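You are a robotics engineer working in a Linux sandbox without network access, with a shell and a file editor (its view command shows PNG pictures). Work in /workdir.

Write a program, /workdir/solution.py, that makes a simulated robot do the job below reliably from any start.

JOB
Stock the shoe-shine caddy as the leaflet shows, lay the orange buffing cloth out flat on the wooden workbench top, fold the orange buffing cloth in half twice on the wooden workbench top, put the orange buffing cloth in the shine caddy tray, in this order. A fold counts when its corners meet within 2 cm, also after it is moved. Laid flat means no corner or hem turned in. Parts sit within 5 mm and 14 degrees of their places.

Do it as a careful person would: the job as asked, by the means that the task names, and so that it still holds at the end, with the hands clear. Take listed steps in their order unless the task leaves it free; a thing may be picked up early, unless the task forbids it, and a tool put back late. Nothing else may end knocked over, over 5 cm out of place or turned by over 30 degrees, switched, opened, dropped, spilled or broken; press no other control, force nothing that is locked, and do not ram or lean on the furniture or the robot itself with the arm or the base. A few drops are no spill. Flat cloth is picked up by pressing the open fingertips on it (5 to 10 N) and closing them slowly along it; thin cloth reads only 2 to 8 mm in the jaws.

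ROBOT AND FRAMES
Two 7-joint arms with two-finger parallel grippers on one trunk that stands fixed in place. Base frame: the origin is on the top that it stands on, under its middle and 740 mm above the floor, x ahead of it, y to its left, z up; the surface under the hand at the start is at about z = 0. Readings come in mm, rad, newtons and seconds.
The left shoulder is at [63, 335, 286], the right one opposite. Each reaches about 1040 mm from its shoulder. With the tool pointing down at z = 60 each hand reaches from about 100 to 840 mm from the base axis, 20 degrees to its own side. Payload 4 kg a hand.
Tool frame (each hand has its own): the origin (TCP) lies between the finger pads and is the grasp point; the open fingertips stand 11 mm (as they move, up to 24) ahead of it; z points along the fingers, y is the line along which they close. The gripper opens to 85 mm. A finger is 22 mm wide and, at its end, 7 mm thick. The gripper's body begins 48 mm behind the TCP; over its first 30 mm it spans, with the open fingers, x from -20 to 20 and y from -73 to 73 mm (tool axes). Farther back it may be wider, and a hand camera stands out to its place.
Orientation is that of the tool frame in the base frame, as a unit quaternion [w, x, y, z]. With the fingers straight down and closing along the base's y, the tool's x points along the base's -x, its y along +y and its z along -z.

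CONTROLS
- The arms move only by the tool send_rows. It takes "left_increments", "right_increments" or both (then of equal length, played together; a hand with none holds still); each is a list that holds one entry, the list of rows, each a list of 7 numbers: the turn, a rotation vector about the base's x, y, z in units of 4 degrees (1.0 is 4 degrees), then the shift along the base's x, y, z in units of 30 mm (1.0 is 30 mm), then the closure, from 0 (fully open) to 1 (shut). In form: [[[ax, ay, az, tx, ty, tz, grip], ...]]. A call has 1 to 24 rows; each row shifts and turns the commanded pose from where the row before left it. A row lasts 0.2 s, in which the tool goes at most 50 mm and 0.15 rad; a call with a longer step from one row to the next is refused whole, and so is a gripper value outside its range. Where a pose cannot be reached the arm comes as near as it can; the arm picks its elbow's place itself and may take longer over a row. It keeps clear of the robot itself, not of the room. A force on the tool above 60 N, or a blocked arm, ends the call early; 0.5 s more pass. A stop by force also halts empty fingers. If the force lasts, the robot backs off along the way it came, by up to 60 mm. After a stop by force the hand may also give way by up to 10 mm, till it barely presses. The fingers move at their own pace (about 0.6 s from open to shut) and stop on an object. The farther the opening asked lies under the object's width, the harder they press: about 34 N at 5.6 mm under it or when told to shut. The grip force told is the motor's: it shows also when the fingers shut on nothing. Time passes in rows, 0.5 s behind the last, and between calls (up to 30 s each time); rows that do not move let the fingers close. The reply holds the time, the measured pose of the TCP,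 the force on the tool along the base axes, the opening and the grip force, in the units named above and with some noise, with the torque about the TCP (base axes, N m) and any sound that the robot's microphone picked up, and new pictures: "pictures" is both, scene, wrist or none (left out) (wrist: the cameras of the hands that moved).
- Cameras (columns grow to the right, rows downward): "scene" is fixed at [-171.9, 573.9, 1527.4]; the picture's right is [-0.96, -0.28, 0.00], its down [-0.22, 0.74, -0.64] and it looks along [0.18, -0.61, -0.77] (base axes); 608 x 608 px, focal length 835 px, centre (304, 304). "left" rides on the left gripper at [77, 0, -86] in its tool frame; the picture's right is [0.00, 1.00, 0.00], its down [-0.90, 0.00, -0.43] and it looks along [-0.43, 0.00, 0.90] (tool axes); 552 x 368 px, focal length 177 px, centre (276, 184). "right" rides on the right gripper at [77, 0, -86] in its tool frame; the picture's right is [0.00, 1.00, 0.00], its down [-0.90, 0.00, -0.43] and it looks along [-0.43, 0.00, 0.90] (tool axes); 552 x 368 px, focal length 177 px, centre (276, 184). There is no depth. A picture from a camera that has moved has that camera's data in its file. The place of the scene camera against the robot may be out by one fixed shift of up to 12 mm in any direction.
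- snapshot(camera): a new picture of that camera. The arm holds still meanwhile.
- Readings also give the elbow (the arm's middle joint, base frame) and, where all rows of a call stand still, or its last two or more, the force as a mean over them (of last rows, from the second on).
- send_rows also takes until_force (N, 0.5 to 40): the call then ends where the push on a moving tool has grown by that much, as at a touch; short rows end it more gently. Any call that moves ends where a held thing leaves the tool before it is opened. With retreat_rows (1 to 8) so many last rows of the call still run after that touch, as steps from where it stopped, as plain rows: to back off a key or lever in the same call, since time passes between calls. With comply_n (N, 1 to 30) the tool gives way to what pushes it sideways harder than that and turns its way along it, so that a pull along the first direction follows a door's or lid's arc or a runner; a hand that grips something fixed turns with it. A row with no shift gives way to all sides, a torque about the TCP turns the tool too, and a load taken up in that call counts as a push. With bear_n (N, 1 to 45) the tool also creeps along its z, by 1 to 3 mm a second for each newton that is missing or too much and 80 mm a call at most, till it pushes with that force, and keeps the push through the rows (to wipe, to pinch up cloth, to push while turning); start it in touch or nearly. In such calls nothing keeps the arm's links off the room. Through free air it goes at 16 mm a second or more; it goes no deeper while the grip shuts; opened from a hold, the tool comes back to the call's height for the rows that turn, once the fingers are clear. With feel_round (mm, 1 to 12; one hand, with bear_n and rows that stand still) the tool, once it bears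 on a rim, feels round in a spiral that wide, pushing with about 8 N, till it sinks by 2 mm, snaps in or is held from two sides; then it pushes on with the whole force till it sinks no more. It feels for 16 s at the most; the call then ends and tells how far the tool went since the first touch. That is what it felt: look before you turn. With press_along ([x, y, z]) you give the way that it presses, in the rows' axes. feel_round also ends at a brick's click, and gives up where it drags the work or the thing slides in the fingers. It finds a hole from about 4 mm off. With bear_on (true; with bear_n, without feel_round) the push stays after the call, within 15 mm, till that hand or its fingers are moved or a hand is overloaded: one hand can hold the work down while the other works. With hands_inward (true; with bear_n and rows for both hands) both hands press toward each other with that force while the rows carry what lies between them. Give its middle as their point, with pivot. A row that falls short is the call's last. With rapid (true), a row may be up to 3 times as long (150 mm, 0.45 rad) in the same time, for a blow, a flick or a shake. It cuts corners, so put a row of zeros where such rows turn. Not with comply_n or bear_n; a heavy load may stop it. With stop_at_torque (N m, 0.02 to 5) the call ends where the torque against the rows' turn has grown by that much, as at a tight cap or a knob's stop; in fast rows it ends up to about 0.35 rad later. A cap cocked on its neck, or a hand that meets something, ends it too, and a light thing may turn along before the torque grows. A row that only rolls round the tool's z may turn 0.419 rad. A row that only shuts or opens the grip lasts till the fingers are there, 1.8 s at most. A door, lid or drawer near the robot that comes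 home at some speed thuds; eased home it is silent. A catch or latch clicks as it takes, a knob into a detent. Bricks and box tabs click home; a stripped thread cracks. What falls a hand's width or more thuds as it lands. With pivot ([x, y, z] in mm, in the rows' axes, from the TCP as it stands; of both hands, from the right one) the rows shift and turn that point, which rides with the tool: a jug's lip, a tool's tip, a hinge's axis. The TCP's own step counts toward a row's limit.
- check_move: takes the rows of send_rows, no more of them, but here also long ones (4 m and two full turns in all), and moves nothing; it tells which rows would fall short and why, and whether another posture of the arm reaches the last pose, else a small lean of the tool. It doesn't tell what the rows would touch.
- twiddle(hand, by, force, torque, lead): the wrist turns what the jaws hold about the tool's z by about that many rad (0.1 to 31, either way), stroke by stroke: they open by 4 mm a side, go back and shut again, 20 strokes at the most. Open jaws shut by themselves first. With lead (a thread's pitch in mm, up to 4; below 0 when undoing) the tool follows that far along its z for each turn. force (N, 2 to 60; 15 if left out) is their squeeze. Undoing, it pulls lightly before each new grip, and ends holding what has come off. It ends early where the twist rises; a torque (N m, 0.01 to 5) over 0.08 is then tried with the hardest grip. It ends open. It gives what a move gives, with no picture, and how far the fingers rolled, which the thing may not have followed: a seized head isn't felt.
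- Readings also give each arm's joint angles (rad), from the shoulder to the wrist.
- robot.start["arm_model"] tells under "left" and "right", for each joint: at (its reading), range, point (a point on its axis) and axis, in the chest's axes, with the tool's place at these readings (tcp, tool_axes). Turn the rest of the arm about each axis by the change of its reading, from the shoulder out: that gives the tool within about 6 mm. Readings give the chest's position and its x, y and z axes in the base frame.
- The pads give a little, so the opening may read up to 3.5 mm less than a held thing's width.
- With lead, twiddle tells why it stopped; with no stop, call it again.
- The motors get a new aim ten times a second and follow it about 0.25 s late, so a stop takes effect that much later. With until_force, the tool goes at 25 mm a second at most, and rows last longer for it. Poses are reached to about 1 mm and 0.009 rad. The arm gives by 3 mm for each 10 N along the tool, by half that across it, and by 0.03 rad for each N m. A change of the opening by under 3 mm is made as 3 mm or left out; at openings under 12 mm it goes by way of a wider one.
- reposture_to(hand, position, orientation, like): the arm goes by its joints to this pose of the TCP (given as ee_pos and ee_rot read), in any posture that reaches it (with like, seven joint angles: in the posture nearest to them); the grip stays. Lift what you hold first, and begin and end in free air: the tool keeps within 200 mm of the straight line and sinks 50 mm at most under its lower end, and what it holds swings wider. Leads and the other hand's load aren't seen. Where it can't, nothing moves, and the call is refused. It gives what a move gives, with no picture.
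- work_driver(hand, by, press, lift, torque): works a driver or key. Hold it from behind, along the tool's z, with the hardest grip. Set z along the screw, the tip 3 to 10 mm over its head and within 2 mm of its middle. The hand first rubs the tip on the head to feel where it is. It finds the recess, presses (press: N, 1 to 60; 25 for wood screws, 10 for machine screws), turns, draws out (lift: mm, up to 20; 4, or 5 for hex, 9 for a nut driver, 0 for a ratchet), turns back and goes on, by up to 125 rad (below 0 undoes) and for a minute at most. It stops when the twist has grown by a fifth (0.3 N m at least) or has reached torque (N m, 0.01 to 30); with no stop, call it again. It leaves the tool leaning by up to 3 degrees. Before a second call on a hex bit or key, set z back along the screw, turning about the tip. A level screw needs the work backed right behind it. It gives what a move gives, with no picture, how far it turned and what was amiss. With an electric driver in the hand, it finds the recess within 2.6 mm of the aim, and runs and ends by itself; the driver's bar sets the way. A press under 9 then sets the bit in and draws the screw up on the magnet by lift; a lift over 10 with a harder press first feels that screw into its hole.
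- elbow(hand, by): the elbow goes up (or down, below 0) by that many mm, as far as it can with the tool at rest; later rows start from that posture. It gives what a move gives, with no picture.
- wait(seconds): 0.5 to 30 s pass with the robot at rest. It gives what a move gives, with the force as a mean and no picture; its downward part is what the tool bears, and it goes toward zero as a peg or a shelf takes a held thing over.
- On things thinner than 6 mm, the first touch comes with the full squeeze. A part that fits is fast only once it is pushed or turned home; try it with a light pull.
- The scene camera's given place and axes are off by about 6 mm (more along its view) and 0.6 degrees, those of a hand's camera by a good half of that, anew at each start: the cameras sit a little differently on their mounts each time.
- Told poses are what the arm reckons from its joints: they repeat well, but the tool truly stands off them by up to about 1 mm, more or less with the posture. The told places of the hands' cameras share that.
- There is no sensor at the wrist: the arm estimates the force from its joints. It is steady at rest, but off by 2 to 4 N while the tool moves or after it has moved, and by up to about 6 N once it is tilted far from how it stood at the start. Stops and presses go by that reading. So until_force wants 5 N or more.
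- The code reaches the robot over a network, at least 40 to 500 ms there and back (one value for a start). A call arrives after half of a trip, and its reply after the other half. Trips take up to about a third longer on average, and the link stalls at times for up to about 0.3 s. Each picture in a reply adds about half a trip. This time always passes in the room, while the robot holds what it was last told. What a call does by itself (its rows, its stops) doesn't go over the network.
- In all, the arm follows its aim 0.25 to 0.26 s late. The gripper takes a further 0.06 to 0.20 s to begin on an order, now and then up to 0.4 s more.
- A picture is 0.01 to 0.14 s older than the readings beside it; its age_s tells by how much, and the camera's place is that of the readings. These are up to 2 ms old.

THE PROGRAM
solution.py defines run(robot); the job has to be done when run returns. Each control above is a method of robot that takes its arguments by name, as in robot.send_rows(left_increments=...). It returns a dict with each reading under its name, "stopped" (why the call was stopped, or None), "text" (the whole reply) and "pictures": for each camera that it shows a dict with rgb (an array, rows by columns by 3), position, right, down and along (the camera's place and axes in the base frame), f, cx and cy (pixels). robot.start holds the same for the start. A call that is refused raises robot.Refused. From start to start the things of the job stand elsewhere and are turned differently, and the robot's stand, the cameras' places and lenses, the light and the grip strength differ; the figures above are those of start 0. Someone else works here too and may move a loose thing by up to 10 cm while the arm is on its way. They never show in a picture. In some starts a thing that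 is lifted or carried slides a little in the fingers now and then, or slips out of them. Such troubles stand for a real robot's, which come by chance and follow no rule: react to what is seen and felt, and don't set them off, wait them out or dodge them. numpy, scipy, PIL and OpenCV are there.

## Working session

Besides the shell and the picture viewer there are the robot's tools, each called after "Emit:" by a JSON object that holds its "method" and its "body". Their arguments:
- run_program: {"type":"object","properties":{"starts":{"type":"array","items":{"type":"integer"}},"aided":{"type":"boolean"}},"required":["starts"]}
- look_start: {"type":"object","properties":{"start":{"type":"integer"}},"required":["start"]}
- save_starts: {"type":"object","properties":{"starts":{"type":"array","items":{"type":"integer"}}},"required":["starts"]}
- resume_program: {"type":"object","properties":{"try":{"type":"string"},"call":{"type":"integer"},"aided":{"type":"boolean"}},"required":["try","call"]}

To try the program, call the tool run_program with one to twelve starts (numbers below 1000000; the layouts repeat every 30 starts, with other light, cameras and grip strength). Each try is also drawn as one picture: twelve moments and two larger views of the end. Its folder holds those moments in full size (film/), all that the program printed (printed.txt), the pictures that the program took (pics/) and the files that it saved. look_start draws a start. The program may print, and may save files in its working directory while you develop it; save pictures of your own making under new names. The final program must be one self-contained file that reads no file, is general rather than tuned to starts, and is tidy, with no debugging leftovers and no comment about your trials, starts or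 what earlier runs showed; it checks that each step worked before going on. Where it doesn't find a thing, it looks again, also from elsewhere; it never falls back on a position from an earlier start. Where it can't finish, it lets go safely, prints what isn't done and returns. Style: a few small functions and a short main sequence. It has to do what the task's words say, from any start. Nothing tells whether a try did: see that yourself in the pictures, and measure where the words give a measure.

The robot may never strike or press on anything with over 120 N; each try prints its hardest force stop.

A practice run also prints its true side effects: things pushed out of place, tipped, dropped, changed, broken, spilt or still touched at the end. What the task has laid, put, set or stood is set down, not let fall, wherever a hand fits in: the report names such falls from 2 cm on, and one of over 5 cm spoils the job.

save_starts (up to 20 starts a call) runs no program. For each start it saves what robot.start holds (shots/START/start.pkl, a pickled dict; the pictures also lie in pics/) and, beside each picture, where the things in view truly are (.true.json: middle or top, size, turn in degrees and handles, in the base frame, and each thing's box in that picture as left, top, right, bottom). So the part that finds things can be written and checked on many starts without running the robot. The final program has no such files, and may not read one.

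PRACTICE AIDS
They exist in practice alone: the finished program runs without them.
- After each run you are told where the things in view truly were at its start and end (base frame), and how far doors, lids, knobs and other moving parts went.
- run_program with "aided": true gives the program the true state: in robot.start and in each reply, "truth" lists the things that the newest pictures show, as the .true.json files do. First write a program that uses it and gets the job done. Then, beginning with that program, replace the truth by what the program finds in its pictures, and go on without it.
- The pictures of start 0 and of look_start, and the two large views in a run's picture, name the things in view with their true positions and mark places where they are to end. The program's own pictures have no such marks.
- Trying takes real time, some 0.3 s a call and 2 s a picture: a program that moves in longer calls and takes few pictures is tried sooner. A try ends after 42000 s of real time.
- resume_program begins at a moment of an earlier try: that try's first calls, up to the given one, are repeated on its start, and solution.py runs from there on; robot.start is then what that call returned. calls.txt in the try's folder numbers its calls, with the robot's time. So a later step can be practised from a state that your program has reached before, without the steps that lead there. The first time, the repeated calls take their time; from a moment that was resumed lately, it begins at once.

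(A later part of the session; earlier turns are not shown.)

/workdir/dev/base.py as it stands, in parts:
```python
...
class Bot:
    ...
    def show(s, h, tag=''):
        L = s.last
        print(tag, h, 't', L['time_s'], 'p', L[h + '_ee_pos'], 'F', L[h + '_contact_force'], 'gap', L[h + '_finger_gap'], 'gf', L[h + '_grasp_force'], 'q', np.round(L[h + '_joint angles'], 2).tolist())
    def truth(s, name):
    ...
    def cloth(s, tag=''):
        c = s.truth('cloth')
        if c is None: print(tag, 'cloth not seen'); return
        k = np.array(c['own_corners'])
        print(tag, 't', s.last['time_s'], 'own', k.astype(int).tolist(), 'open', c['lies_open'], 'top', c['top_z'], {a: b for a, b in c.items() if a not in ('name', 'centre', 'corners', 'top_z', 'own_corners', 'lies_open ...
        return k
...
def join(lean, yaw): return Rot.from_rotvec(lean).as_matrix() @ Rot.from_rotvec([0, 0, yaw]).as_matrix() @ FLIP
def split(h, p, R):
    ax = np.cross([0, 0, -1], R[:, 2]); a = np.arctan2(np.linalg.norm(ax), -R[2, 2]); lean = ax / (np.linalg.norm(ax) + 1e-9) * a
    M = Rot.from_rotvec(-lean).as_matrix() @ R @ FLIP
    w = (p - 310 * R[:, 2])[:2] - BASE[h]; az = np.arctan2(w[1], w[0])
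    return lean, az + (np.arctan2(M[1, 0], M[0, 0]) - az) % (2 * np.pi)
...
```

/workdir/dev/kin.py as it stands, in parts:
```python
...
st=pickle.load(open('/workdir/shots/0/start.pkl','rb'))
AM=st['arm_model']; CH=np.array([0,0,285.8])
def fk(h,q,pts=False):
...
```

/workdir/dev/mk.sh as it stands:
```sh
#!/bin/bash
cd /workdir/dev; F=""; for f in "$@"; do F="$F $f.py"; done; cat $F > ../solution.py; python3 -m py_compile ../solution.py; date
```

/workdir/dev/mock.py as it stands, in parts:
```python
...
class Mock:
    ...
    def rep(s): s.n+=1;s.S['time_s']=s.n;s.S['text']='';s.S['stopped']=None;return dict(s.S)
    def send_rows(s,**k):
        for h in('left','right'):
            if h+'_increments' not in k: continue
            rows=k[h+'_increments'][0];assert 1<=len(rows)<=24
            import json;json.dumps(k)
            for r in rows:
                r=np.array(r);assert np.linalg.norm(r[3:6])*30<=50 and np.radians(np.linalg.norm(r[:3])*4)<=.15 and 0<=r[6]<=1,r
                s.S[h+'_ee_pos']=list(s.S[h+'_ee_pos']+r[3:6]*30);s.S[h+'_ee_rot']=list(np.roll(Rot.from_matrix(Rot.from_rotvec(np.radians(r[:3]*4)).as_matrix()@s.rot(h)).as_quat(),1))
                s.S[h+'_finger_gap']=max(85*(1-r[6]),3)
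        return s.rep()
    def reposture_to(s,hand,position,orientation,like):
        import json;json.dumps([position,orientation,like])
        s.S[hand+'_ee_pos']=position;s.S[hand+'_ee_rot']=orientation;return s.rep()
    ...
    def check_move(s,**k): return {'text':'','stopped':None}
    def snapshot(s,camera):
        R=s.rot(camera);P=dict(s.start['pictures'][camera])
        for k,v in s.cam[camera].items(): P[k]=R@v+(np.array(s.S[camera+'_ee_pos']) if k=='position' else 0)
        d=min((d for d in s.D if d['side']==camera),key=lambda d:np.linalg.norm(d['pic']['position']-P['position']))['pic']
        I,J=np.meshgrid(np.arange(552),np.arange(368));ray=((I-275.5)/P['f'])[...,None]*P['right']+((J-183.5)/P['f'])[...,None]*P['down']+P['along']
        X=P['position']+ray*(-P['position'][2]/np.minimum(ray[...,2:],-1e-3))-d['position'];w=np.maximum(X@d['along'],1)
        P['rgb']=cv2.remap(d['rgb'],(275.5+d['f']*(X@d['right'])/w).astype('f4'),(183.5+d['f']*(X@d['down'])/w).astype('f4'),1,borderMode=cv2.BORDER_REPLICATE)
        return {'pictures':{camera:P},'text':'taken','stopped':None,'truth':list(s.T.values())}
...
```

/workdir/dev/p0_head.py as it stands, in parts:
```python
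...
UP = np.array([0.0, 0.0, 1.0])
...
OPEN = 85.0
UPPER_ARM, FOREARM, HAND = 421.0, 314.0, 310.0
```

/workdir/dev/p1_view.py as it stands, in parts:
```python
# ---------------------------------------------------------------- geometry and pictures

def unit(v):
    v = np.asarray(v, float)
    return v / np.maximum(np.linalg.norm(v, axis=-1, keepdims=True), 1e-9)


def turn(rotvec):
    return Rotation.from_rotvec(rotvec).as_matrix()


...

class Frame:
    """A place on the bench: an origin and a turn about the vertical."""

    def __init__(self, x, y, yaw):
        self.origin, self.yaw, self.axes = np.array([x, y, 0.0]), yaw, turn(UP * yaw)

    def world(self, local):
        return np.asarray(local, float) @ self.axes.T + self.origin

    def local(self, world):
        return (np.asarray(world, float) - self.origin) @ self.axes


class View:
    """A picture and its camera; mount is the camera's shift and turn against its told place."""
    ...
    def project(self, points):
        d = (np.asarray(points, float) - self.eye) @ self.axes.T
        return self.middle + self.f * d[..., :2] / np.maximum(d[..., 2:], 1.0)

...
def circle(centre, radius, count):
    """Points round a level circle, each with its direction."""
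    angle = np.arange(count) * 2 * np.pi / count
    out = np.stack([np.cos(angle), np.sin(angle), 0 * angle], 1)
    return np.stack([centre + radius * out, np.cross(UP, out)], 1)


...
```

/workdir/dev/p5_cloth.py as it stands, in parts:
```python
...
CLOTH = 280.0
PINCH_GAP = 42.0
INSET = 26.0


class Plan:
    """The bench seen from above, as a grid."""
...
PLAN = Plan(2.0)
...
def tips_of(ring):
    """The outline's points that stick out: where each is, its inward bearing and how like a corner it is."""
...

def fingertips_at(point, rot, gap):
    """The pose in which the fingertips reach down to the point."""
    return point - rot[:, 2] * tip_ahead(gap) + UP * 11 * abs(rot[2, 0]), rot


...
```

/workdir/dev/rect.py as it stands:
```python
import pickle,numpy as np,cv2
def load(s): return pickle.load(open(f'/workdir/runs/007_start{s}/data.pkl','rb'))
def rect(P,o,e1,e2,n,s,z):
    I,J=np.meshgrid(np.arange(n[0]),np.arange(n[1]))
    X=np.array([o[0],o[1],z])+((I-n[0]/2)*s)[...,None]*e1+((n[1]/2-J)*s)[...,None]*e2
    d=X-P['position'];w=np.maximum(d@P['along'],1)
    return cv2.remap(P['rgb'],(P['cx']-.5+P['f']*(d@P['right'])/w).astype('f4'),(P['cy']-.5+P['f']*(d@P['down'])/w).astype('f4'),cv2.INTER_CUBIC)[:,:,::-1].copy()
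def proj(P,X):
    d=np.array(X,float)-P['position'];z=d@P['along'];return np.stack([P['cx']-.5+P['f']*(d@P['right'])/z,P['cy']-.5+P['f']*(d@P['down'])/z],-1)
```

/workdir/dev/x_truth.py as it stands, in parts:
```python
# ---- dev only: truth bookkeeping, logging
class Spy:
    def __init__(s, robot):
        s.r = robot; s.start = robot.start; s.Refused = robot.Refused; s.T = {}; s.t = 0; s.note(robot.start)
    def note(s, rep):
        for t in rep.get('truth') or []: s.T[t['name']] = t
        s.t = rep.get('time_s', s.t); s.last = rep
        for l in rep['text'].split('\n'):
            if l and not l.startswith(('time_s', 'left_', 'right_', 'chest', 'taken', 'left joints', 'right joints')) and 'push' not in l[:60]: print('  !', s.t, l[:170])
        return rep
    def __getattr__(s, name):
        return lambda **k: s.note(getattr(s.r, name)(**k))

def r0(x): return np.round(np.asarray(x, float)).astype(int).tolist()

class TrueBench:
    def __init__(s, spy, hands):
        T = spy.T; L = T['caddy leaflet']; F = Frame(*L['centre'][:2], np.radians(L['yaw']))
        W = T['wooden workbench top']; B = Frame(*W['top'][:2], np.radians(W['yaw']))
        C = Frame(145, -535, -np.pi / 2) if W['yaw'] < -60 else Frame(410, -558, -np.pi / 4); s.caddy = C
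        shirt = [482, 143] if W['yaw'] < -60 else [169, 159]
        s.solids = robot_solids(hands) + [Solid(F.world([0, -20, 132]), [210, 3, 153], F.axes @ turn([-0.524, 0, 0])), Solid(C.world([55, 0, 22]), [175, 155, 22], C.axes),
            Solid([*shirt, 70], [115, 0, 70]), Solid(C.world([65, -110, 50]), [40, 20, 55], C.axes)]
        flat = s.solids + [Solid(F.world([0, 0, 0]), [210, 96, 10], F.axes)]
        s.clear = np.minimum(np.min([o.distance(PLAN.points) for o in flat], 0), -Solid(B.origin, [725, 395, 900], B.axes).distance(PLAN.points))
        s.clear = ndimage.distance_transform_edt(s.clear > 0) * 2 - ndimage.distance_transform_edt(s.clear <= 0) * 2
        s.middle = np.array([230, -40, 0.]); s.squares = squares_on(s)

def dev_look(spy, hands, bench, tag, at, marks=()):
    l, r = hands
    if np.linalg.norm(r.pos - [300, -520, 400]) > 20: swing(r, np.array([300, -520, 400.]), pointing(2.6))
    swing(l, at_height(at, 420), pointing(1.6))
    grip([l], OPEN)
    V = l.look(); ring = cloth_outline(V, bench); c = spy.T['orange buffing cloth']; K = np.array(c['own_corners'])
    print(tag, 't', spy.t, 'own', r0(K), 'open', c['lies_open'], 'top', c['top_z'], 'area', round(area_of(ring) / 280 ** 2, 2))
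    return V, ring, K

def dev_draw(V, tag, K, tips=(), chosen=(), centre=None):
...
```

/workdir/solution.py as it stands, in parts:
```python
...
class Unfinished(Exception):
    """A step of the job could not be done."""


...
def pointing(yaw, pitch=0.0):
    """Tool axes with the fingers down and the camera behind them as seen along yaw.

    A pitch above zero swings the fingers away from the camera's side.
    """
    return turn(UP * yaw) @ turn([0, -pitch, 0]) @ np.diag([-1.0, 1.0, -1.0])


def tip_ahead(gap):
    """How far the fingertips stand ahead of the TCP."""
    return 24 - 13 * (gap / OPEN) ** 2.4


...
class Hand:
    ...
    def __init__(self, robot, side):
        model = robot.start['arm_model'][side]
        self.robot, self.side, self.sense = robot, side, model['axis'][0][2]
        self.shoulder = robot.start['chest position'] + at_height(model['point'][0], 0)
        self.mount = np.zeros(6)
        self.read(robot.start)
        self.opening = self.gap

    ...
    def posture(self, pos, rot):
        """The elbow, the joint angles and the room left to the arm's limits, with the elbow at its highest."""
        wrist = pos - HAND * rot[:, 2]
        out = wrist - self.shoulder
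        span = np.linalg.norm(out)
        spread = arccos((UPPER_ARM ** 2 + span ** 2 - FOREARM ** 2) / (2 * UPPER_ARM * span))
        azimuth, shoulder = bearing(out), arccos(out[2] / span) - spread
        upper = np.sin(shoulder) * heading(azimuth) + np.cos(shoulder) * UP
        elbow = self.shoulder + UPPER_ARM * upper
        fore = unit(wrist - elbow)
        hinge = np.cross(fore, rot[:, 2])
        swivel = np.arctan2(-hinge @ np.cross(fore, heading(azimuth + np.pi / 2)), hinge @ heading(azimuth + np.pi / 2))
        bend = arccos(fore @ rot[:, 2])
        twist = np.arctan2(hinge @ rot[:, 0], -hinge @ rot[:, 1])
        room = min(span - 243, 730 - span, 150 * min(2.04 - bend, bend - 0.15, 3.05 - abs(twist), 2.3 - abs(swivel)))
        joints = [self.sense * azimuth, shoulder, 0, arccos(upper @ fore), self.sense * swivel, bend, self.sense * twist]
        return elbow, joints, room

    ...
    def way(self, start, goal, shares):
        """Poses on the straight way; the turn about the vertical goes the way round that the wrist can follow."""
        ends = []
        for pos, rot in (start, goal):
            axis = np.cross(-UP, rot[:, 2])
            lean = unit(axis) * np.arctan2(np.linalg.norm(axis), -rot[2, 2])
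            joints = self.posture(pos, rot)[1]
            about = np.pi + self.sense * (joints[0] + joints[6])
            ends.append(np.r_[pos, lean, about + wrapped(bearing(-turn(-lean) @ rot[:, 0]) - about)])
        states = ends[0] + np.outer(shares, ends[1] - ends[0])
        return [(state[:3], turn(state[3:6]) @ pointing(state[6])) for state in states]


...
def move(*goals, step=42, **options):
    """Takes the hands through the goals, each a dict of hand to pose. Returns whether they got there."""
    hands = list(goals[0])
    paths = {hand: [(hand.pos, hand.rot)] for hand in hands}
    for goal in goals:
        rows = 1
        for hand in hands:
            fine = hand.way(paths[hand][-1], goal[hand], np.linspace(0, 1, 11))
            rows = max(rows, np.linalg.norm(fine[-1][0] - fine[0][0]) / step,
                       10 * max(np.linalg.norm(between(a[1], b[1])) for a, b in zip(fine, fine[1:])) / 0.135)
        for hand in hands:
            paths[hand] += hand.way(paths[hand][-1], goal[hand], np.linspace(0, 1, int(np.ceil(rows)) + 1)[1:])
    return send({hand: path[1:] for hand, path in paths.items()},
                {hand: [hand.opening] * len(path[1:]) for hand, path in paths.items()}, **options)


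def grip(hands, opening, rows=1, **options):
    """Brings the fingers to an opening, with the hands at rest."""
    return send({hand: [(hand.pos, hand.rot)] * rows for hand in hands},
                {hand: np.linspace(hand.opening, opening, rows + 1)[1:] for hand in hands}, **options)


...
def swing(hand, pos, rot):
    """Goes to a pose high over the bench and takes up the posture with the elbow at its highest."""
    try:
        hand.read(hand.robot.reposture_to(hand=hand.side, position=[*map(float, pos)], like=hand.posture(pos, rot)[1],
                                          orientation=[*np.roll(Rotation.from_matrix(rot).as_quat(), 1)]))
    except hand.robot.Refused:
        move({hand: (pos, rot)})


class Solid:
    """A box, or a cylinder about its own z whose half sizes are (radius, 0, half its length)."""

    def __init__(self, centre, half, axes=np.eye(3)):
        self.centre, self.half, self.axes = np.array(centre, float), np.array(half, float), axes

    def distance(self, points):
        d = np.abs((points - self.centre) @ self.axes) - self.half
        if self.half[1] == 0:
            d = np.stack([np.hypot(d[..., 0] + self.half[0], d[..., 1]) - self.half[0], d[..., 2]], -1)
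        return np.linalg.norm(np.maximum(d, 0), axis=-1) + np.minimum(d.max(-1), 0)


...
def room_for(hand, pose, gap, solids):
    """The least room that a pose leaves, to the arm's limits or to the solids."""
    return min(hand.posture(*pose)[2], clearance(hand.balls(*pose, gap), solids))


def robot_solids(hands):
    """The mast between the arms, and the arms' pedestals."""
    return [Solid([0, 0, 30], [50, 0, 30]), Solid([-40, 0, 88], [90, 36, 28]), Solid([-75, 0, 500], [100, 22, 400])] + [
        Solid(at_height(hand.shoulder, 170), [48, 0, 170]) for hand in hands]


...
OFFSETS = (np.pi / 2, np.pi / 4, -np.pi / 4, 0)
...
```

View /workdir/view/a.jpg

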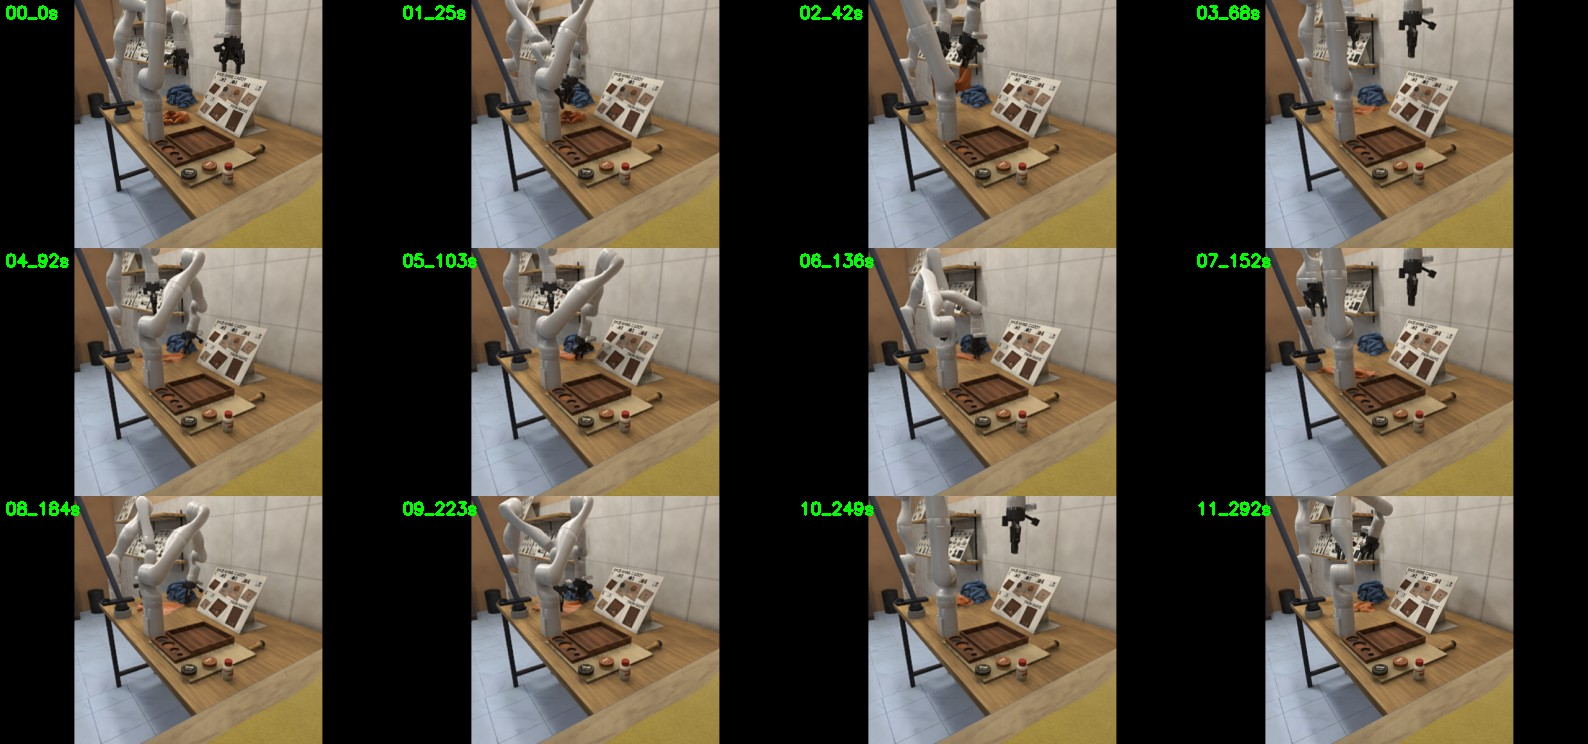

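```bash
cd /workdir
python3 - <<'E'
s=open('dev/p1_view.py').read()
a=s.index('def turn(');b=s.index('class Frame')
s=s[:a]+'''def dot(a, b):
    return (a * b).sum(-1)


def arccos(value):
    return np.arccos(np.clip(value, -1, 1))


def wrapped(angle):
    return (angle + np.pi) % (2 * np.pi) - np.pi


def times(lengths, vectors):
    return np.asarray(lengths, float)[..., None] * vectors


def turn(rotvec):
    shape = np.shape(rotvec)
    return Rotation.from_rotvec(np.reshape(rotvec, (-1, 3))).as_matrix().reshape(shape + (3,))


def between(a, b):
    """The turn from axes a to axes b, as a rotation vector."""
    return Rotation.from_matrix(b @ a.T).as_rotvec()


def heading(angle):
    return np.stack([np.cos(angle), np.sin(angle), np.zeros(np.shape(angle))], -1)


def bearing(v):
    return np.arctan2(v[..., 1], v[..., 0])


def at_height(point, z):
    return np.array([point[0], point[1], z], float)


'''+s[b:]
open('dev/p1_view.py','w').write(s)
E
cat > dev/p2_arm.py <<'E'


# ---------------------------------------------------------------- arms

class Unfinished(Exception):
    """A step of the job could not be done."""


def pointing(yaw, pitch=0.0):
    """Tool axes with the fingers down and the camera behind them as seen along yaw.

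    A pitch above zero swings the fingers away from the camera's side.
    """
    return turn(times(yaw, UP)) @ turn(times(pitch, [0, -1, 0])) @ np.diag([-1.0, 1.0, -1.0])


def tip_ahead(gap):
    """How far the fingertips stand ahead of the TCP."""
    return 24 - 13 * (gap / OPEN) ** 2.4


def hand_balls(gap):
    """Balls (x, y, z, radius in the tool frame) that fill the hand."""
    finger = [(x, 3.5, z, 3.7) for x in (-7.5, 0, 7.5) for z in (-3.7, -11, -19)]
    finger += [(0, 7, -33, 12), (0, 13, -50, 15), (0, 11, -73, 20)]
    fingers = [(x, side * (gap / 2 + y), tip_ahead(gap) + z, r) for x, y, z, r in finger for side in (-1, 1)]
    body = [(0, 0, -88, 40), (0, 0, -130, 43), (0, 0, -190, 48), (0, 0, -250, 48), (0, 0, -HAND, 56), (50, 0, -105, 18),
            (86, 0, -102, 26), (52, 26, -165, 27), (52, -26, -165, 27), (-48, 0, -118, 20)]
    return np.array(fingers + body, float)


class Hand:
    """One arm, with its latest readings. Methods that take a pose also take arrays of poses."""

    def __init__(self, robot, side):
        model = robot.start['arm_model'][side]
        self.robot, self.side, self.sense = robot, side, model['axis'][0][2]
        self.shoulder = robot.start['chest position'] + at_height(model['point'][0], 0)
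        self.mount = np.zeros(6)
        self.read(robot.start)
        self.opening = OPEN

    def read(self, reply):
        self.pos = np.array(reply[self.side + '_ee_pos'], float)
        self.rot = Rotation.from_quat(np.roll(reply[self.side + '_ee_rot'], -1)).as_matrix()
        self.gap, self.force = reply[self.side + '_finger_gap'], np.array(reply[self.side + '_contact_force'], float)

    def look(self):
        return View(self.robot.snapshot(camera=self.side)['pictures'][self.side], self.mount)

    def posture(self, pos, rot):
        """The elbow, the joint angles and the room left to the arm's limits, with the elbow at its highest."""
        out = pos - HAND * rot[..., 2] - self.shoulder
        span, azimuth = np.linalg.norm(out, axis=-1), bearing(out)
        shoulder = arccos(out[..., 2] / span) - arccos((UPPER_ARM ** 2 + span ** 2 - FOREARM ** 2) / (2 * UPPER_ARM * span))
        upper = times(np.sin(shoulder), heading(azimuth)) + times(np.cos(shoulder), UP)
        fore, across = unit(out - UPPER_ARM * upper), heading(azimuth + np.pi / 2)
        hinge = np.cross(fore, rot[..., 2])
        swivel = np.arctan2(dot(hinge, np.cross(across, fore)), dot(hinge, across))
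        bend, twist = arccos(dot(fore, rot[..., 2])), np.arctan2(dot(hinge, rot[..., 0]), -dot(hinge, rot[..., 1]))
        angles = np.min([2.04 - bend, bend - 0.15, 3.05 - abs(twist), 2.3 - abs(swivel)], axis=0)
        joints = [azimuth, shoulder, 0 * span, arccos(dot(upper, fore)), swivel, bend, twist]
        return self.shoulder + UPPER_ARM * upper, np.stack(joints, -1), np.min([span - 243, 730 - span, 150 * angles], axis=0)

    def balls(self, pos, rot, gap):
        """The centres and the radii of balls that fill the hand and the arm."""
        hand, elbow, wrist = hand_balls(gap), self.posture(pos, rot)[0], pos - HAND * rot[..., 2]
        arm = [wrist + k / 4 * (elbow - wrist) for k in (1, 2, 3, 4)] + [elbow + k / 5 * (self.shoulder - elbow) for k in (1, 2, 3)]
        centres = hand[:, :3] @ np.swapaxes(rot, -1, -2) + pos[..., None, :]
        return np.concatenate([centres, np.stack(arm, -2)], -2), np.r_[hand[:, 3], [56] * len(arm)]

    def room(self, pos, rot, gap, solids):
        """The least room that a pose leaves, to the arm's limits or to the solids."""
        return np.minimum(self.posture(pos, rot)[2], clearance(*self.balls(pos, rot, gap), solids))

    def eased(self, point, rot, ahead=0.0):
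        """The pose that puts a place so far ahead of the TCP on the point, leant as far as the arm's reach asks for."""
        leans = np.array([0, 0.15, -0.15, 0.3, -0.3, 0.45, -0.45, 0.6])
        across = heading(bearing(point - self.shoulder) + np.pi / 2)
        rots = turn(times(leans, across[..., None, :])) @ rot[..., None, :, :]
        merit = np.minimum(self.posture(point[..., None, :] - ahead * rots[..., 2], rots)[2], 25) - 20 * abs(leans)
        best = np.take_along_axis(rots, merit.argmax(-1)[..., None, None, None], -3)[..., 0, :, :]
        return point - ahead * best[..., 2], best

    def way(self, start, goal, shares):
        """Poses on the straight way; the turn about the vertical goes the way round that the wrist can follow."""
        ends = []
        for pos, rot in (start, goal):
            lean = unit(np.cross(-UP, rot[:, 2])) * arccos(-rot[2, 2])
            about = np.pi + self.posture(pos, rot)[1][[0, 6]].sum()
            ends.append(np.r_[pos, lean, about + wrapped(bearing(-turn(-lean) @ rot[:, 0]) - about)])
        states = ends[0] + np.outer(shares, ends[1] - ends[0])
        return list(zip(states[:, :3], turn(states[:, 3:6]) @ pointing(states[:, 6])))


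def rows_for(paths, openings):
    return {hand.side + '_increments': [[
        [*np.degrees(between(a[1], b[1])) / 4, *(b[0] - a[0]) / 30, float(np.clip(1 - opening / OPEN, 0, 1))]
        for a, b, opening in zip([(hand.pos, hand.rot)] + path, path, openings[hand])]] for hand, path in paths.items()}


def send(paths, openings, **options):
    """Plays one pose and one opening a row. Returns False if the hands did not get to the end."""
    hands = list(paths)
    for first in range(0, len(paths[hands[0]]), 24):
        part, opening = ({hand: rows[hand][first:first + 24] for hand in hands} for rows in (paths, openings))
        reply = hands[0].robot.send_rows(**rows_for(part, opening), **options)
        for hand in hands:
            hand.read(reply)
            hand.opening = opening[hand][-1]
        if reply['stopped'] or any(np.linalg.norm(hand.pos - part[hand][-1][0]) > 6
                                   or np.linalg.norm(between(hand.rot, part[hand][-1][1])) > 0.06 for hand in hands):
            return False
    return True


def paths_through(goals, step, angle):
    paths = {hand: [(hand.pos, hand.rot)] for hand in goals[0]}
    for goal in goals:
        rows = 1
        for hand, path in paths.items():
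            fine = hand.way(path[-1], goal[hand], np.linspace(0, 1, 11))
            rows = max(rows, np.linalg.norm(fine[-1][0] - fine[0][0]) / step,
                       10 * max(np.linalg.norm(between(a[1], b[1])) for a, b in zip(fine, fine[1:])) / angle)
        for hand, path in paths.items():
            path += hand.way(path[-1], goal[hand], np.linspace(0, 1, int(np.ceil(rows)) + 1)[1:])
    return {hand: path[1:] for hand, path in paths.items()}


def move(*goals, step=42, **options):
    """Takes the hands through the goals, each a dict of hand to pose. Returns whether they got there."""
    paths = paths_through(goals, step, 0.125)
    return send(paths, {hand: [hand.opening] * len(path) for hand, path in paths.items()}, **options)


def can_move(*goals):
    paths = paths_through(goals, 1000, 1.5)
    robot = next(iter(paths)).robot
    try:
        reply = robot.check_move(**rows_for(paths, {hand: [hand.opening] * len(path) for hand, path in paths.items()}))
    except robot.Refused:
        return False
    return 'would fall short' not in reply['text']


def grip(hands, opening, rows=1, **options):
    """Brings the fingers to an opening, with the hands at rest."""
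    return send({hand: [(hand.pos, hand.rot)] * rows for hand in hands},
                {hand: np.linspace(hand.opening, opening, rows + 1)[1:] for hand in hands}, **options)


def shift(hands, by, **options):
    return move({hand: (hand.pos + by, hand.rot) for hand in hands}, **options)


def swing(hand, pos, rot):
    """Goes to a pose high over the bench and takes up the posture with the elbow at its highest."""
    like = hand.posture(pos, rot)[1] * np.where(np.arange(7) % 2, 1, hand.sense)
    try:
        hand.read(hand.robot.reposture_to(hand=hand.side, position=pos.tolist(), like=like.tolist(),
                                          orientation=np.roll(Rotation.from_matrix(rot).as_quat(), 1).tolist()))
    except hand.robot.Refused:
        return move({hand: (pos, rot)})
    return np.linalg.norm(hand.pos - pos) < 6


class Solid:
    """A box, or a cylinder about its own z whose half sizes are (radius, 0, half its length)."""

    def __init__(self, centre, half, axes=np.eye(3)):
        self.centre, self.half, self.axes = np.array(centre, float), np.array(half, float), axes

    def distance(self, points):
        d = np.abs((points - self.centre) @ self.axes) - self.half
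        if self.half[1] == 0:
            d = np.stack([np.hypot(d[..., 0] + self.half[0], d[..., 1]) - self.half[0], d[..., 2]], -1)
        return np.linalg.norm(np.maximum(d, 0), axis=-1) + np.minimum(d.max(-1), 0)


def clearance(centres, radii, solids):
    return np.min([(solid.distance(centres) - radii).min(-1) for solid in solids], axis=0)


def apart(a, b):
    """The room between two arms, each given by its balls."""
    (centres_a, radii_a), (centres_b, radii_b) = ((centres[..., radii > 10, :], radii[radii > 10]) for centres, radii in (a, b))
    distance = np.linalg.norm(centres_a[..., None, :] - centres_b[..., None, :, :], axis=-1)
    return (distance - radii_a[:, None] - radii_b).min((-1, -2))


def robot_solids(hands):
    """The mast between the arms, and the arms' pedestals."""
    return [Solid([0, 0, 30], [50, 0, 30]), Solid([-40, 0, 88], [90, 36, 28]), Solid([-75, 0, 500], [100, 22, 400])] + [
        Solid(at_height(hand.shoulder, 170), [48, 0, 170]) for hand in hands]
E
python3 - <<'E'
s=open('dev/p5_cloth.py').read()
a=s.index('def fingertips_at')
s=s[:a]+'''class Carry:
    """A way to move the cloth: each hand's poses, from over its pinch, through the pinch, along its track."""

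    def __init__(self, merit, poses):
        self.merit, self.poses = merit, poses

    def at(self, k, hands=None, up=0.0):
        return {hand: (pos[k] + UP * up, rot[k]) for hand, (pos, rot) in self.poses.items() if hands is None or hand in hands}


def pinches_at(hand, point, yaws, solids):
    """For each yaw, the best pose in which the fingertips stand on the point, and its merit."""
    pitches = np.array([0, 0.2, -0.2, 0.4, -0.4, 0.6, -0.6])
    rot = pointing(yaws[:, None], pitches)
    pos = point - tip_ahead(PINCH_GAP) * rot[..., 2] + times(11 * abs(np.sin(pitches)) + 1, UP)
    room = np.min([hand.room(pos + UP * up, rot, PINCH_GAP, solids) for up in (0, 80)], axis=0)
    merit = np.where(room > 6, np.minimum(room, 25) - 30 * abs(pitches), -np.inf)
    best = np.arange(len(yaws)), merit.argmax(1)
    return pos[best], rot[best], merit[best]


def holds_for(hand, spot, track, solids):
    """A hand's best ways to pinch at a spot (point, bearing) and follow a track (points, turns of the cloth there)."""
    yaws = spot[1] + np.r_[OFFSETS, OFFSETS + np.pi]
    pos, rot, merit = pinches_at(hand, spot[0], yaws, solids)
    points = np.broadcast_to(np.r_[[at_height(spot[0], HOVER)], track[0]], (len(yaws), len(track[0]) + 1, 3))
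    all_pos, all_rot = hand.eased(points, turn(np.r_[[0 * UP], track[1]]) @ pointing(yaws)[:, None], tip_ahead(0))
    room = hand.room(all_pos, all_rot, 20, solids).min(1)
    pos, rot = np.insert(all_pos, 1, pos, axis=1), np.insert(all_rot, 1, rot, axis=1)
    unwinds = abs(np.diff(hand.posture(pos, rot)[1][..., 6])).max(1) > np.pi
    merit = np.where((room > 5) & ~unwinds, merit + np.minimum(room, 25) - np.tile(OFFSET_COSTS, 2), -np.inf)
    best = [k for k in np.argsort(-merit)[:4] if merit[k] > -np.inf]
    return pos[best], rot[best], merit[best]


def carries_for(hands, spots, tracks, solids):
    """The ways in which one hand for each spot can take it along its track."""
    if len(spots) == 1:
        return [Carry(merit, {hand: (pos, rot)}) for hand in hands
                for pos, rot, merit in zip(*holds_for(hand, spots[0], tracks[0], solids))]
    found = []
    for order in (hands, hands[::-1]):
        if order[0].shoulder[1] * unit(tracks[0][0][-1] - tracks[1][0][-1])[1] < -0.4 * abs(order[0].shoulder[1]):
            continue
        a, b = (holds_for(hand, spot, track, solids) for hand, spot, track in zip(order, spots, tracks))
        if len(a[2]) and len(b[2]):
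            room = apart(order[0].balls(a[0][:, None], a[1][:, None], PINCH_GAP), order[1].balls(b[0], b[1], PINCH_GAP)).min(-1)
            merit = a[2][:, None] + b[2] + 0.6 * np.minimum(room, 80)
            i, j = np.unravel_index(np.where(room > 25, merit, -np.inf).argmax(), merit.shape)
            if room[i, j] > 25:
                found.append(Carry(merit[i, j], {order[0]: (a[0][i], a[1][i]), order[1]: (b[0][j], b[1][j])}))
                found[-1].room = room[i, j]
    return found


def stand_by(hand):
    """Takes a hand out of the way, to its own side."""
    side = np.sign(hand.shoulder[1])
    pos = np.array([290, 270 if side > 0 else -480, 390.0])
    if np.linalg.norm(hand.pos - pos) > 20:
        swing(hand, pos, pointing(np.pi + 0.6 * side))


def get_ready(hands, carries):
    """Takes the hands over the pinches of the best carry that the arms can follow, and returns it."""
    for carry in sorted(carries, key=lambda carry: -carry.merit)[:5]:
        for hand in hands:
            if hand not in carry.poses:
                stand_by(hand)
        steps = len(next(iter(carry.poses.values()))[0])
        if all([swing(hand, *carry.at(0)[hand]) for hand in hands if hand in carry.poses]) and can_move(
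                *(carry.at(k) for k in range(1, steps))):
            return carry
        for hand in hands[::-1]:
            stand_by(hand)
    return None


def pinch(carry):
    """Presses the open fingertips on the cloth and shuts them. Returns the hands that then hold cloth."""
    hands = list(carry.poses)
    for force in (7, 10):
        for hand in hands:
            hand.opening = PINCH_GAP
        if move(carry.at(1, hands, 80)) and move(carry.at(1, hands, 4), step=20):
            grip(hands, PINCH_GAP, rows=3, bear_n=force)
            grip(hands, 0, rows=7, bear_n=force)
        hands = [hand for hand in hands if not 0.6 < hand.gap < 30]
        if not hands:
            break
        grip(hands, PINCH_GAP)
    if hands:
        move(carry.at(1, hands, 80), carry.at(0, hands))
    return [hand for hand in carry.poses if hand not in hands]


def let_go(hands, opening=40):
    grip(hands, opening, rows=3)
    shift(hands, UP * 40, step=14)
    move({hand: hand.eased(at_height(hand.pos, HOVER), hand.rot) for hand in hands})


def squares_on(bench):
    """Places where the cloth can lie flat, each with its merit; the cloth is drawn in along the frame's x."""
    rim = np.array([(CLOTH / 2 * x, CLOTH / 2 * y, 0) for x, y in product(np.linspace(-1, 1, 9), repeat=2)])
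    centres = PLAN.points[::6, ::6].reshape(-1, 3)
    centres = centres[(np.linalg.norm(centres - bench.middle, axis=1) < 260) & (PLAN.at(bench.clear, centres) > 100)]
    found = []
    for yaw in np.arange(24) * np.pi / 12:
        room, run_up = (PLAN.at(bench.clear, centres[:, None] + rim @ turn(UP * yaw).T - back * heading(yaw)).min(1)
                        for back in (0, 70))
        merit = 1.5 * np.minimum(room, 25) + 0.15 * np.clip(run_up, -70, 10) - 0.08 * np.linalg.norm(centres - bench.middle, axis=1)
        found.append((merit.max(), Frame(*centres[merit.argmax(), :2], yaw)))
    return sorted(found, key=lambda square: -square[0])


def laying_track(spot, square, side):
    """How a held corner goes from where it is lifted to a leading corner of the square."""
    reach = CLOTH / 2 - INSET * 0.707
    lifted = at_height(spot[0], HANG)
    points = square.world([[reach - back, side * reach, z] for back, z in ((280, HANG), (160, 170), (30, 25), (0, 5))])
    by = wrapped(square.yaw + np.pi + side * np.pi / 4 - spot[1])
    return np.r_[[lifted, (lifted + points[0]) / 2], points], times([0, by / 2] + [by] * 4, UP)


def spreads_for(hands, bench, tips):
    spots = [(at_height(point, 1) + INSET * heading(inward), inward) for point, inward, _ in tips]
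    found = []
    for (merit, square), pair in product(bench.squares[:16], (spots, spots[::-1])):
        swing_by = wrapped(square.yaw + np.pi / 2 - bearing(pair[0][0] - pair[1][0]))
        if abs(swing_by) < 2.0:
            tracks = [laying_track(spot, square, side) for spot, side in zip(pair, (1, -1))]
            twist = sum(max(0, abs(track[1][-1, 2] - swing_by) - 0.8) for track in tracks)
            for carry in carries_for(hands, pair, tracks, bench.solids):
                carry.merit += merit - 5 * abs(swing_by) - 15 * twist
                carry.square = square
                found.append(carry)
    return found


def spread(carry, solids):
    """Picks the cloth up, stretches it between the hands and draws it onto the square. Returns the span."""
    held = pinch(carry)
    if not held:
        return 0
    way = unit(np.subtract(*(pos[-1] for pos, _ in carry.poses.values())) * [1, 1, 0])
    outward = dict(zip(carry.poses, (way, -way)))
    planned = np.linalg.norm(np.subtract(*(pos[-1] for pos, _ in carry.poses.values())))
    span = min(np.linalg.norm(held[0].pos - held[-1].pos), planned) if len(held) == 2 else planned

    def at(k, width):
        return {hand: (pos + outward[hand] * (width - planned) / 2, rot) for hand, (pos, rot) in carry.at(k, held).items()}

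    for hand in carry.poses:
        if hand not in held:
            stand_by(hand)
    move(carry.at(1, held, 60), step=20)
    move(carry.at(2, held), at(4, max(span, 190)))
    if len(held) == 2:
        widest = next((width for width in (360, 330, 300, 270) if all(
            hand.room(*pose, 30, solids) > 8 for k in range(4, 8) for hand, pose in at(k, width).items())), planned + 10)
        taut = not move(at(4, widest), step=10, until_force=5)
        span = np.linalg.norm(np.subtract(*(hand.pos + 24 * hand.rot[:, 2] for hand in held))) - 8 * taut
    move(*(at(k, span) for k in range(4, 8)), step=25)
    let_go(held)
    return span
'''
s=s.replace("INSET = 26.0\n","INSET = 26.0\nHOVER, HANG = 310.0, 285.0\nOFFSETS, OFFSET_COSTS = np.pi * np.array([0.5, 0.25, -0.25, 0]), [0, 8, 8, 16]\n")
open('dev/p5_cloth.py','w').write(s)

s=open('dev/x_truth.py').read()
a=s.index('class Spy');b=s.index('def r0')
s=s[:a]+'''LOG = open('log.txt', 'w', buffering=1); CALLS = open('moves.txt', 'w', buffering=1)
def log(*a): print(*a, file=LOG); print('#', *a, file=CALLS)
class Spy:
    def __init__(s, robot):
        s.r = robot; s.start = robot.start; s.Refused = robot.Refused; s.T = {}; s.t = 0; s.n = 0; s.note(robot.start)
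    def note(s, rep):
        for t in rep.get('truth') or []: s.T[t['name']] = t
        s.t = rep.get('time_s', s.t); s.last = rep
        for l in rep['text'].split('\\n'):
            if l and not l.startswith(('time_s', 'left_', 'right_', 'chest', 'taken', 'left joints', 'right joints')) and 'changed by as much' not in l and 'every row' not in l:
                log('  !', s.t, l.replace('out of reach, approached as far as the arm can', 'short')[:150])
        return rep
    def __getattr__(s, name):
        def call(**k):
            import sys
            try: rep = s.note(getattr(s.r, name)(**k))
            except s.Refused as e: log('  ! refused', name, str(e)[:150]); raise
            s.n += 1; f = sys._getframe(1); who = []
            while f and len(who) < 2:
                if f.f_code.co_name not in ('send', 'move', 'grip', 'shift', '<listcomp>', '<genexpr>'): who.append(f.f_code.co_name)
                f = f.f_back
            hs = [h for h in ('left', 'right') if (h + '_increments' in k or k.get('hand') == h) and h + '_ee_pos' in rep]
            print(s.n, s.t, '<'.join(who), name[:4], {a: b for a, b in k.items() if np.isscalar(b) and a != 'hand'} or '', 'STOP' if rep.get('stopped') else '',
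                  *[f"{h[0]}{np.round(rep[h + '_ee_pos'], 1).tolist()} F{r0(rep[h + '_contact_force'])} g{rep[h + '_finger_gap']}" for h in hs], file=CALLS)
            return rep
        return call

class TrueShirt:
    def __init__(s, t):
        m = np.zeros(PLAN.points.shape[:2], np.uint8); P = np.array(t['corners'] + t['own_corners'] + [t['neck']])[:, :2]
        cv2.fillPoly(m, [cv2.convexHull(((P - PLAN.corner) / 2).astype(np.int32))], 1); s.d = (ndimage.distance_transform_edt(m == 0) * 2).astype('f4')
    def distance(s, p): return np.maximum(999 - PLAN.at(999 - s.d, p) - np.where(p[..., 2] < 40, 18, 0), p[..., 2] - 150)

'''+s[b:]
s=s.replace("Solid([*shirt, 70], [115, 0, 70])","TrueShirt(T['blue work t-shirt'])").replace("        shirt = [482, 143] if W['yaw'] < -60 else [169, 159]\n","")
s=s.replace("    if np.linalg.norm(r.pos - [300, -520, 400]) > 20: swing(r, np.array([300, -520, 400.]), pointing(2.6))\n    swing(l, at_height(at, 420), pointing(1.6))\n    grip([l], OPEN)\n","    stand_by(r); swing(l, *l.eased(at_height(at, 420), pointing(1.6))); grip([l], OPEN)\n").replace("    print(tag","    log(tag")
open('dev/x_truth.py','w').write(s)
E
cat > dev/e6.py <<'E'

def flatten(spy, hands, bench, tag, at, n=6):
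    last = []
    for k in range(n):
        V, ring, K = dev_look(spy, hands, bench, f'{tag}{k}', at); tips = tips_of(ring)
        sides = np.linalg.norm(K - np.roll(K, 1, 0), axis=1)
        if spy.T['orange buffing cloth']['lies_open'] > 0.9 and sides.min() > 266:
            dev_draw(V, f'{tag}{k}', K, tips, (), ring.mean(0)); return K
        def worth(p):
            d = np.linalg.norm(p[0][0] - p[1][0]); same = sum(any(np.linalg.norm((t[0] - q)[:2]) < 60 for q in last) for t in p)
            return p[0][2] + p[1][2] + min(d, 270) / 150 - max(d - 300, 0) / 60 - 0.4 * same ** 2
        found = []
        for pair in sorted(combinations(tips, 2), key=worth, reverse=True)[:6]:
            for c in spreads_for(hands, bench, pair): c.merit += 100 * worth(pair); c.pair = pair; found.append(c)
        c = get_ready(hands, found)
        dev_draw(V, f'{tag}{k}', K, tips, c.pair if c else (), ring.mean(0))
        if not c: log('no plan', len(found)); return
        span = spread(c, bench.solids); at = c.square.origin; last = [p[-1] for p, _ in c.poses.values()]
        log(' square', r0(at[:2]), round(np.degrees(c.square.yaw)), 'n', len(found), 'room', round(c.room), 'span', round(span))

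def begin(robot):
    spy = Spy(robot); hands = [Hand(spy, s) for s in ('left', 'right')]
    move({h: h.eased(at_height(h.pos, 380), h.rot) for h in hands})
    stand_by(hands[1]); hands[1].look()
    swing(hands[0], np.array([230, -100, 420.]), pointing(0)); hands[0].look()
    return spy, hands, TrueBench(spy, hands)

def run(robot):
    spy, hands, bench = begin(robot)
    flatten(spy, hands, bench, 'a', spy.T['orange buffing cloth']['centre'], 5)
    dev_look(spy, hands, bench, 'end', bench.middle)
E
dev/mk.sh p0_head p1_view p2_arm p5_cloth x_truth e6; python3 dev/mock.py 1; cat /tmp/mock/log.txt | cut -c1-150
```

```text
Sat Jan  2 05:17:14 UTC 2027
calls 85 cpu 9
a0 t 5 own [[196, -141, 1], [143, -215, 11], [290, -169, 1], [268, -67, 2]] open 0.23 top 70.0 area 0.26
 square [236, -156] 345 n 2 room 25 span 271
a1 t 21 own [[196, -141, 1], [143, -215, 11], [290, -169, 1], [268, -67, 2]] open 0.23 top 70.0 area 0.26
 square [236, -156] 345 n 2 room 25 span 253
a2 t 37 own [[196, -141, 1], [143, -215, 11], [290, -169, 1], [268, -67, 2]] open 0.23 top 70.0 area 0.26
 square [236, -156] 345 n 2 room 25 span 253
a3 t 53 own [[196, -141, 1], [143, -215, 11], [290, -169, 1], [268, -67, 2]] open 0.23 top 70.0 area 0.26
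 square [236, -156] 345 n 2 room 25 span 253
a4 t 69 own [[196, -141, 1], [143, -215, 11], [290, -169, 1], [268, -67, 2]] open 0.23 top 70.0 area 0.26
 square [236, -156] 345 n 2 room 25 span 253
end t 85 own [[196, -141, 1], [143, -215, 11], [290, -169, 1], [268, -67, 2]] open 0.23 top 70.0 area 0.26
```

```bash
cd /workdir && cat > dev/t_plan.py <<'E'
import sys,os,pickle,time;sys.path.insert(0,'/workdir/dev');os.chdir('/tmp/mock')
from rect import load
exec(open('/workdir/solution.py').read())
n=int(sys.argv[1]);D,T=load(n)
class R: start=pickle.load(open(f'/workdir/shots/{n}/start.pkl','rb'));T=T
hands=[Hand(R,s) for s in('left','right')];bench=TrueBench(R,hands)
print([(round(m),r0(s.origin[:2]),round(np.degrees(s.yaw))) for m,s in bench.squares])
for c in([225,-60],[230,-140]):
  for a in range(0,360,30):
    F=Frame(*c,np.radians(a));tips=[(F.world([140,s*140,3]),F.yaw+np.pi+s*np.pi/4,1) for s in(1,-1)]
    t=time.time();f=spreads_for(hands,bench,tips)
    b=max(f,key=lambda c:c.merit) if f else None
    print(c,a,len(f),b and (round(b.merit),round(b.room),r0(b.square.origin[:2]),round(np.degrees(b.square.yaw))),round(time.time()-t,1))
E
python3 dev/t_plan.py 1
```

```text
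[(35, [224, -84], 45), (34, [200, -96], 60), (34, [200, -96], 150), (34, [212, -84], 270), (33, [224, -24], 285), (33, [212, -48], 90), (33, [224, -84], 135), (32, [248, -120], 330), (32, [200, -120], 165), (32, [224, -24], 105), (32, [188, -120], 225), (30, [248, -96], 315), (30, [188, -144], 240), (30, [188, -132], 255), (30, [236, -156], 345), (29, [200, -132], 210), (28, [200, -120], 75), (27, [200, -132], 120), (27, [212, -84], 0), (26, [224, -24], 15), (25, [212, -84], 180), (24, [224, -24], 195), (24, [200, -132], 30), (23, [200, -132], 300)]
[225, -60] 0 1 (138, 98, [248, -120], 330) 0.3
[225, -60] 30 2 (143, 98, [248, -120], 330) 0.3
[225, -60] 60 0 None 0.3
[225, -60] 90 0 None 0.2
[225, -60] 120 0 None 0.2
[225, -60] 150 2 (106, 83, [236, -156], 345) 0.3
[225, -60] 180 2 (81, 55, [248, -120], 330) 0.3
[225, -60] 210 0 None 0.3
[225, -60] 240 0 None 0.3
[225, -60] 270 2 (123, 51, [248, -120], 330) 0.2
[225, -60] 300 2 (128, 77, [248, -120], 330) 0.3
[225, -60] 330 0 None 0.3
[230, -140] 0 2 (138, 98, [248, -120], 330) 0.3
[230, -140] 30 2 (112, 67, [236, -156], 345) 0.3
[230, -140] 60 2 (142, 81, [236, -156], 345) 0.3
[230, -140] 90 3 (67, 53, [248, -120], 330) 0.3
[230, -140] 120 2 (89, 65, [236, -156], 345) 0.3
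[230, -140] 150 2 (102, 60, [236, -156], 345) 0.3
[230, -140] 180 2 (86, 60, [236, -156], 345) 0.3
[230, -140] 210 0 None 0.3
[230, -140] 240 0 None 0.3
[230, -140] 270 0 None 0.2
[230, -140] 300 1 (109, 77, [248, -120], 330) 0.3
[230, -140] 330 2 (158, 90, [248, -120], 330) 0.3
```

```bash
cd /workdir && cat > dev/t_plan2.py <<'E'
import sys,os,pickle,time;sys.path.insert(0,'/workdir/dev');os.chdir('/tmp/mock')
from rect import load
exec(open('/workdir/solution.py').read())
n=int(sys.argv[1]);D,T=load(n)
class R: start=pickle.load(open(f'/workdir/shots/{n}/start.pkl','rb'));T=T
hands=[Hand(R,s) for s in('left','right')];bench=TrueBench(R,hands)
for m,sq in sorted(bench.squares,key=lambda s:s[1].yaw):
    tr=[laying_track((sq.origin,0.),sq,s)[0][2:] for s in(1,-1)]
    if tr[0][-1,1]<tr[1][-1,1]: tr=tr[::-1]
    o=[];B=[]
    for h,P in zip(hands,tr):
        yaws=np.arange(8)*np.pi/4
        pos,rot=h.eased(np.broadcast_to(P,(8,4,3)),pointing(yaws)[:,None]+np.zeros((8,4,3,3)),24)
        a=h.posture(pos,rot)[2];c=clearance(*h.balls(pos,rot,20),bench.solids);k=np.minimum(a,c).min(1).argmax()
        o+=[r0(np.minimum(a[k],40)),r0(np.minimum(c[k],40))];B.append(h.balls(pos[k],rot[k],20))
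    print(round(np.degrees(sq.yaw)),r0(sq.origin[:2]),*o,r0(apart(*B)))
E
python3 dev/t_plan2.py 1
```

```text
0 [212, -84] [40, 40, 40, 40] [-23, 40, 24, 1] [40, 33, 40, 40] [39, 40, 40, 40] [116, 116, 100, 102]
15 [224, -24] [40, 40, 28, 23] [-22, 40, 27, -3] [40, 40, 40, 40] [40, 40, 40, 40] [100, 100, 100, 100]
30 [200, -132] [40, 40, 40, 31] [-48, -2, 40, 40] [18, 40, 30, 29] [1, 36, 40, 37] [119, 124, 124, 124]
45 [224, -84] [40, 40, 26, 40] [-43, -23, 40, 40] [37, 40, 40, 40] [40, 40, 40, 33] [109, 116, 116, 82]
60 [200, -96] [40, 40, 25, 40] [-52, -8, 10, 10] [40, 40, 40, 40] [40, 40, 40, 20] [57, 115, 116, 95]
75 [200, -120] [40, 40, 36, 40] [-32, -12, -31, -20] [40, 40, 40, 40] [40, 40, 40, 21] [-4, 83, 124, 101]
90 [212, -48] [40, 40, 23, 38] [-4, 4, 1, 7] [40, 40, 40, 40] [40, 40, 19, 13] [-17, 83, 108, 86]
105 [224, -24] [40, 40, 40, 23] [40, 40, 30, 30] [40, 21, -4, -8] [40, 40, -8, -9] [118, 116, 126, 122]
120 [200, -132] [40, 40, 40, 31] [40, 40, 40, 40] [9, 29, 33, 33] [-5, 34, -9, -40] [54, 77, 82, 83]
135 [224, -84] [40, 40, 33, 40] [40, 40, 40, 40] [40, 33, -6, -9] [40, 40, 36, 8] [106, 106, 106, 99]
150 [200, -96] [40, 40, 26, 40] [40, 40, 40, 40] [20, 26, 36, 40] [40, 31, -7, -35] [100, 100, 54, 54]
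165 [200, -120] [40, 40, 32, 40] [40, 40, 40, 27] [15, 32, 23, 27] [40, 28, 37, -14] [124, 124, -7, -15]
180 [212, -84] [40, 40, 26, 40] [40, 40, 33, 2] [40, 40, 40, 31] [40, 40, 40, 40] [116, 116, 21, -45]
195 [224, -24] [40, 40, 11, -5] [40, 40, 27, -4] [40, 40, 40, 34] [40, 40, 40, 40] [121, 121, 80, 70]
210 [200, -132] [40, 40, 40, 40] [40, 35, -21, -42] [40, 40, 35, 40] [40, 40, 40, 39] [131, 131, 138, 144]
225 [188, -120] [40, 40, 40, 40] [40, -8, -39, -52] [40, 40, 23, 30] [40, 40, 40, 40] [116, 116, 124, 132]
240 [188, -144] [40, 40, 40, 40] [34, -2, -37, -44] [40, 40, 40, 32] [40, 40, 40, 40] [117, 115, 83, 93]
255 [188, -132] [40, 40, 40, 40] [4, -11, -30, -33] [40, 40, 40, 24] [40, 40, 40, 40] [108, 106, 51, 56]
270 [212, -84] [40, 40, 40, 40] [28, 4, -1, -3] [40, 40, 31, 40] [40, 40, 40, 40] [62, 62, 30, 21]
285 [224, -24] [40, 40, 40, 40] [40, 40, 40, 40] [40, 40, 40, 34] [-16, -5, 40, 40] [74, 74, 55, 46]
300 [200, -132] [40, 40, 40, 40] [40, 40, 40, 37] [40, 34, 40, 35] [-22, 40, 38, 34] [99, 99, -45, -39]
315 [248, -96] [40, 40, 40, 40] [40, 40, 28, 32] [40, 40, 35, 40] [-2, 40, 40, 40] [102, 102, 42, 50]
330 [248, -120] [40, 40, 40, 40] [40, 40, 18, 22] [40, 25, 31, 30] [40, 40, 40, 40] [124, 124, 98, 102]
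345 [236, -156] [40, 40, 40, 40] [33, 40, 39, 23] [40, 34, 40, 40] [34, 40, 40, 40] [85, 64, 73, 74]
```

```bash
cd /workdir && cat > dev/t_mast.py <<'E'
import sys,pickle;sys.path.insert(0,'/workdir/dev')
from rect import load
for f in('p0_head','p1_view','p2_arm'): exec(open(f'/workdir/dev/{f}.py').read())
D,T=load(2);V=[View(d['pic']) for d in D if d['tag'] in('bench0','bench1','bench2','bench4')]
V+=[View(pickle.load(open(f'/workdir/shots/{s}/start.pkl','rb'))['pictures']['scene']) for s in(0,2,3,5)]
ims=[]
for v in V:
    c=v.project([-10,0,120]);k=4 if v.f<400 else 2.2;M=np.array([[k,0,200-k*c[0]],[0,k,220-k*c[1]]])
    im=cv2.warpAffine(v.rgb[:,:,::-1],M,(400,400),flags=cv2.INTER_CUBIC)
    def pl(P,col,closed=True): cv2.polylines(im,[(v.project(P)@M[:,:2].T+M[:,2]).round().astype(int)],closed,col,1)
    pl(circle([0,0,0],50,24)[:,0],(0,0,255))
    pl([[65,33,100],[65,-33,100],[-100,-33,100],[-100,33,100]],(0,255,0))
    pl([[0,0,100],[-160,0,700]],(255,255,0),False)
    ims.append(im)
cv2.imwrite('/workdir/view/a.jpg',np.vstack([np.hstack(ims[k:k+4]) for k in(0,4)]),[1,92])
E
python3 dev/t_mast.py
```

```text
(no output)
```

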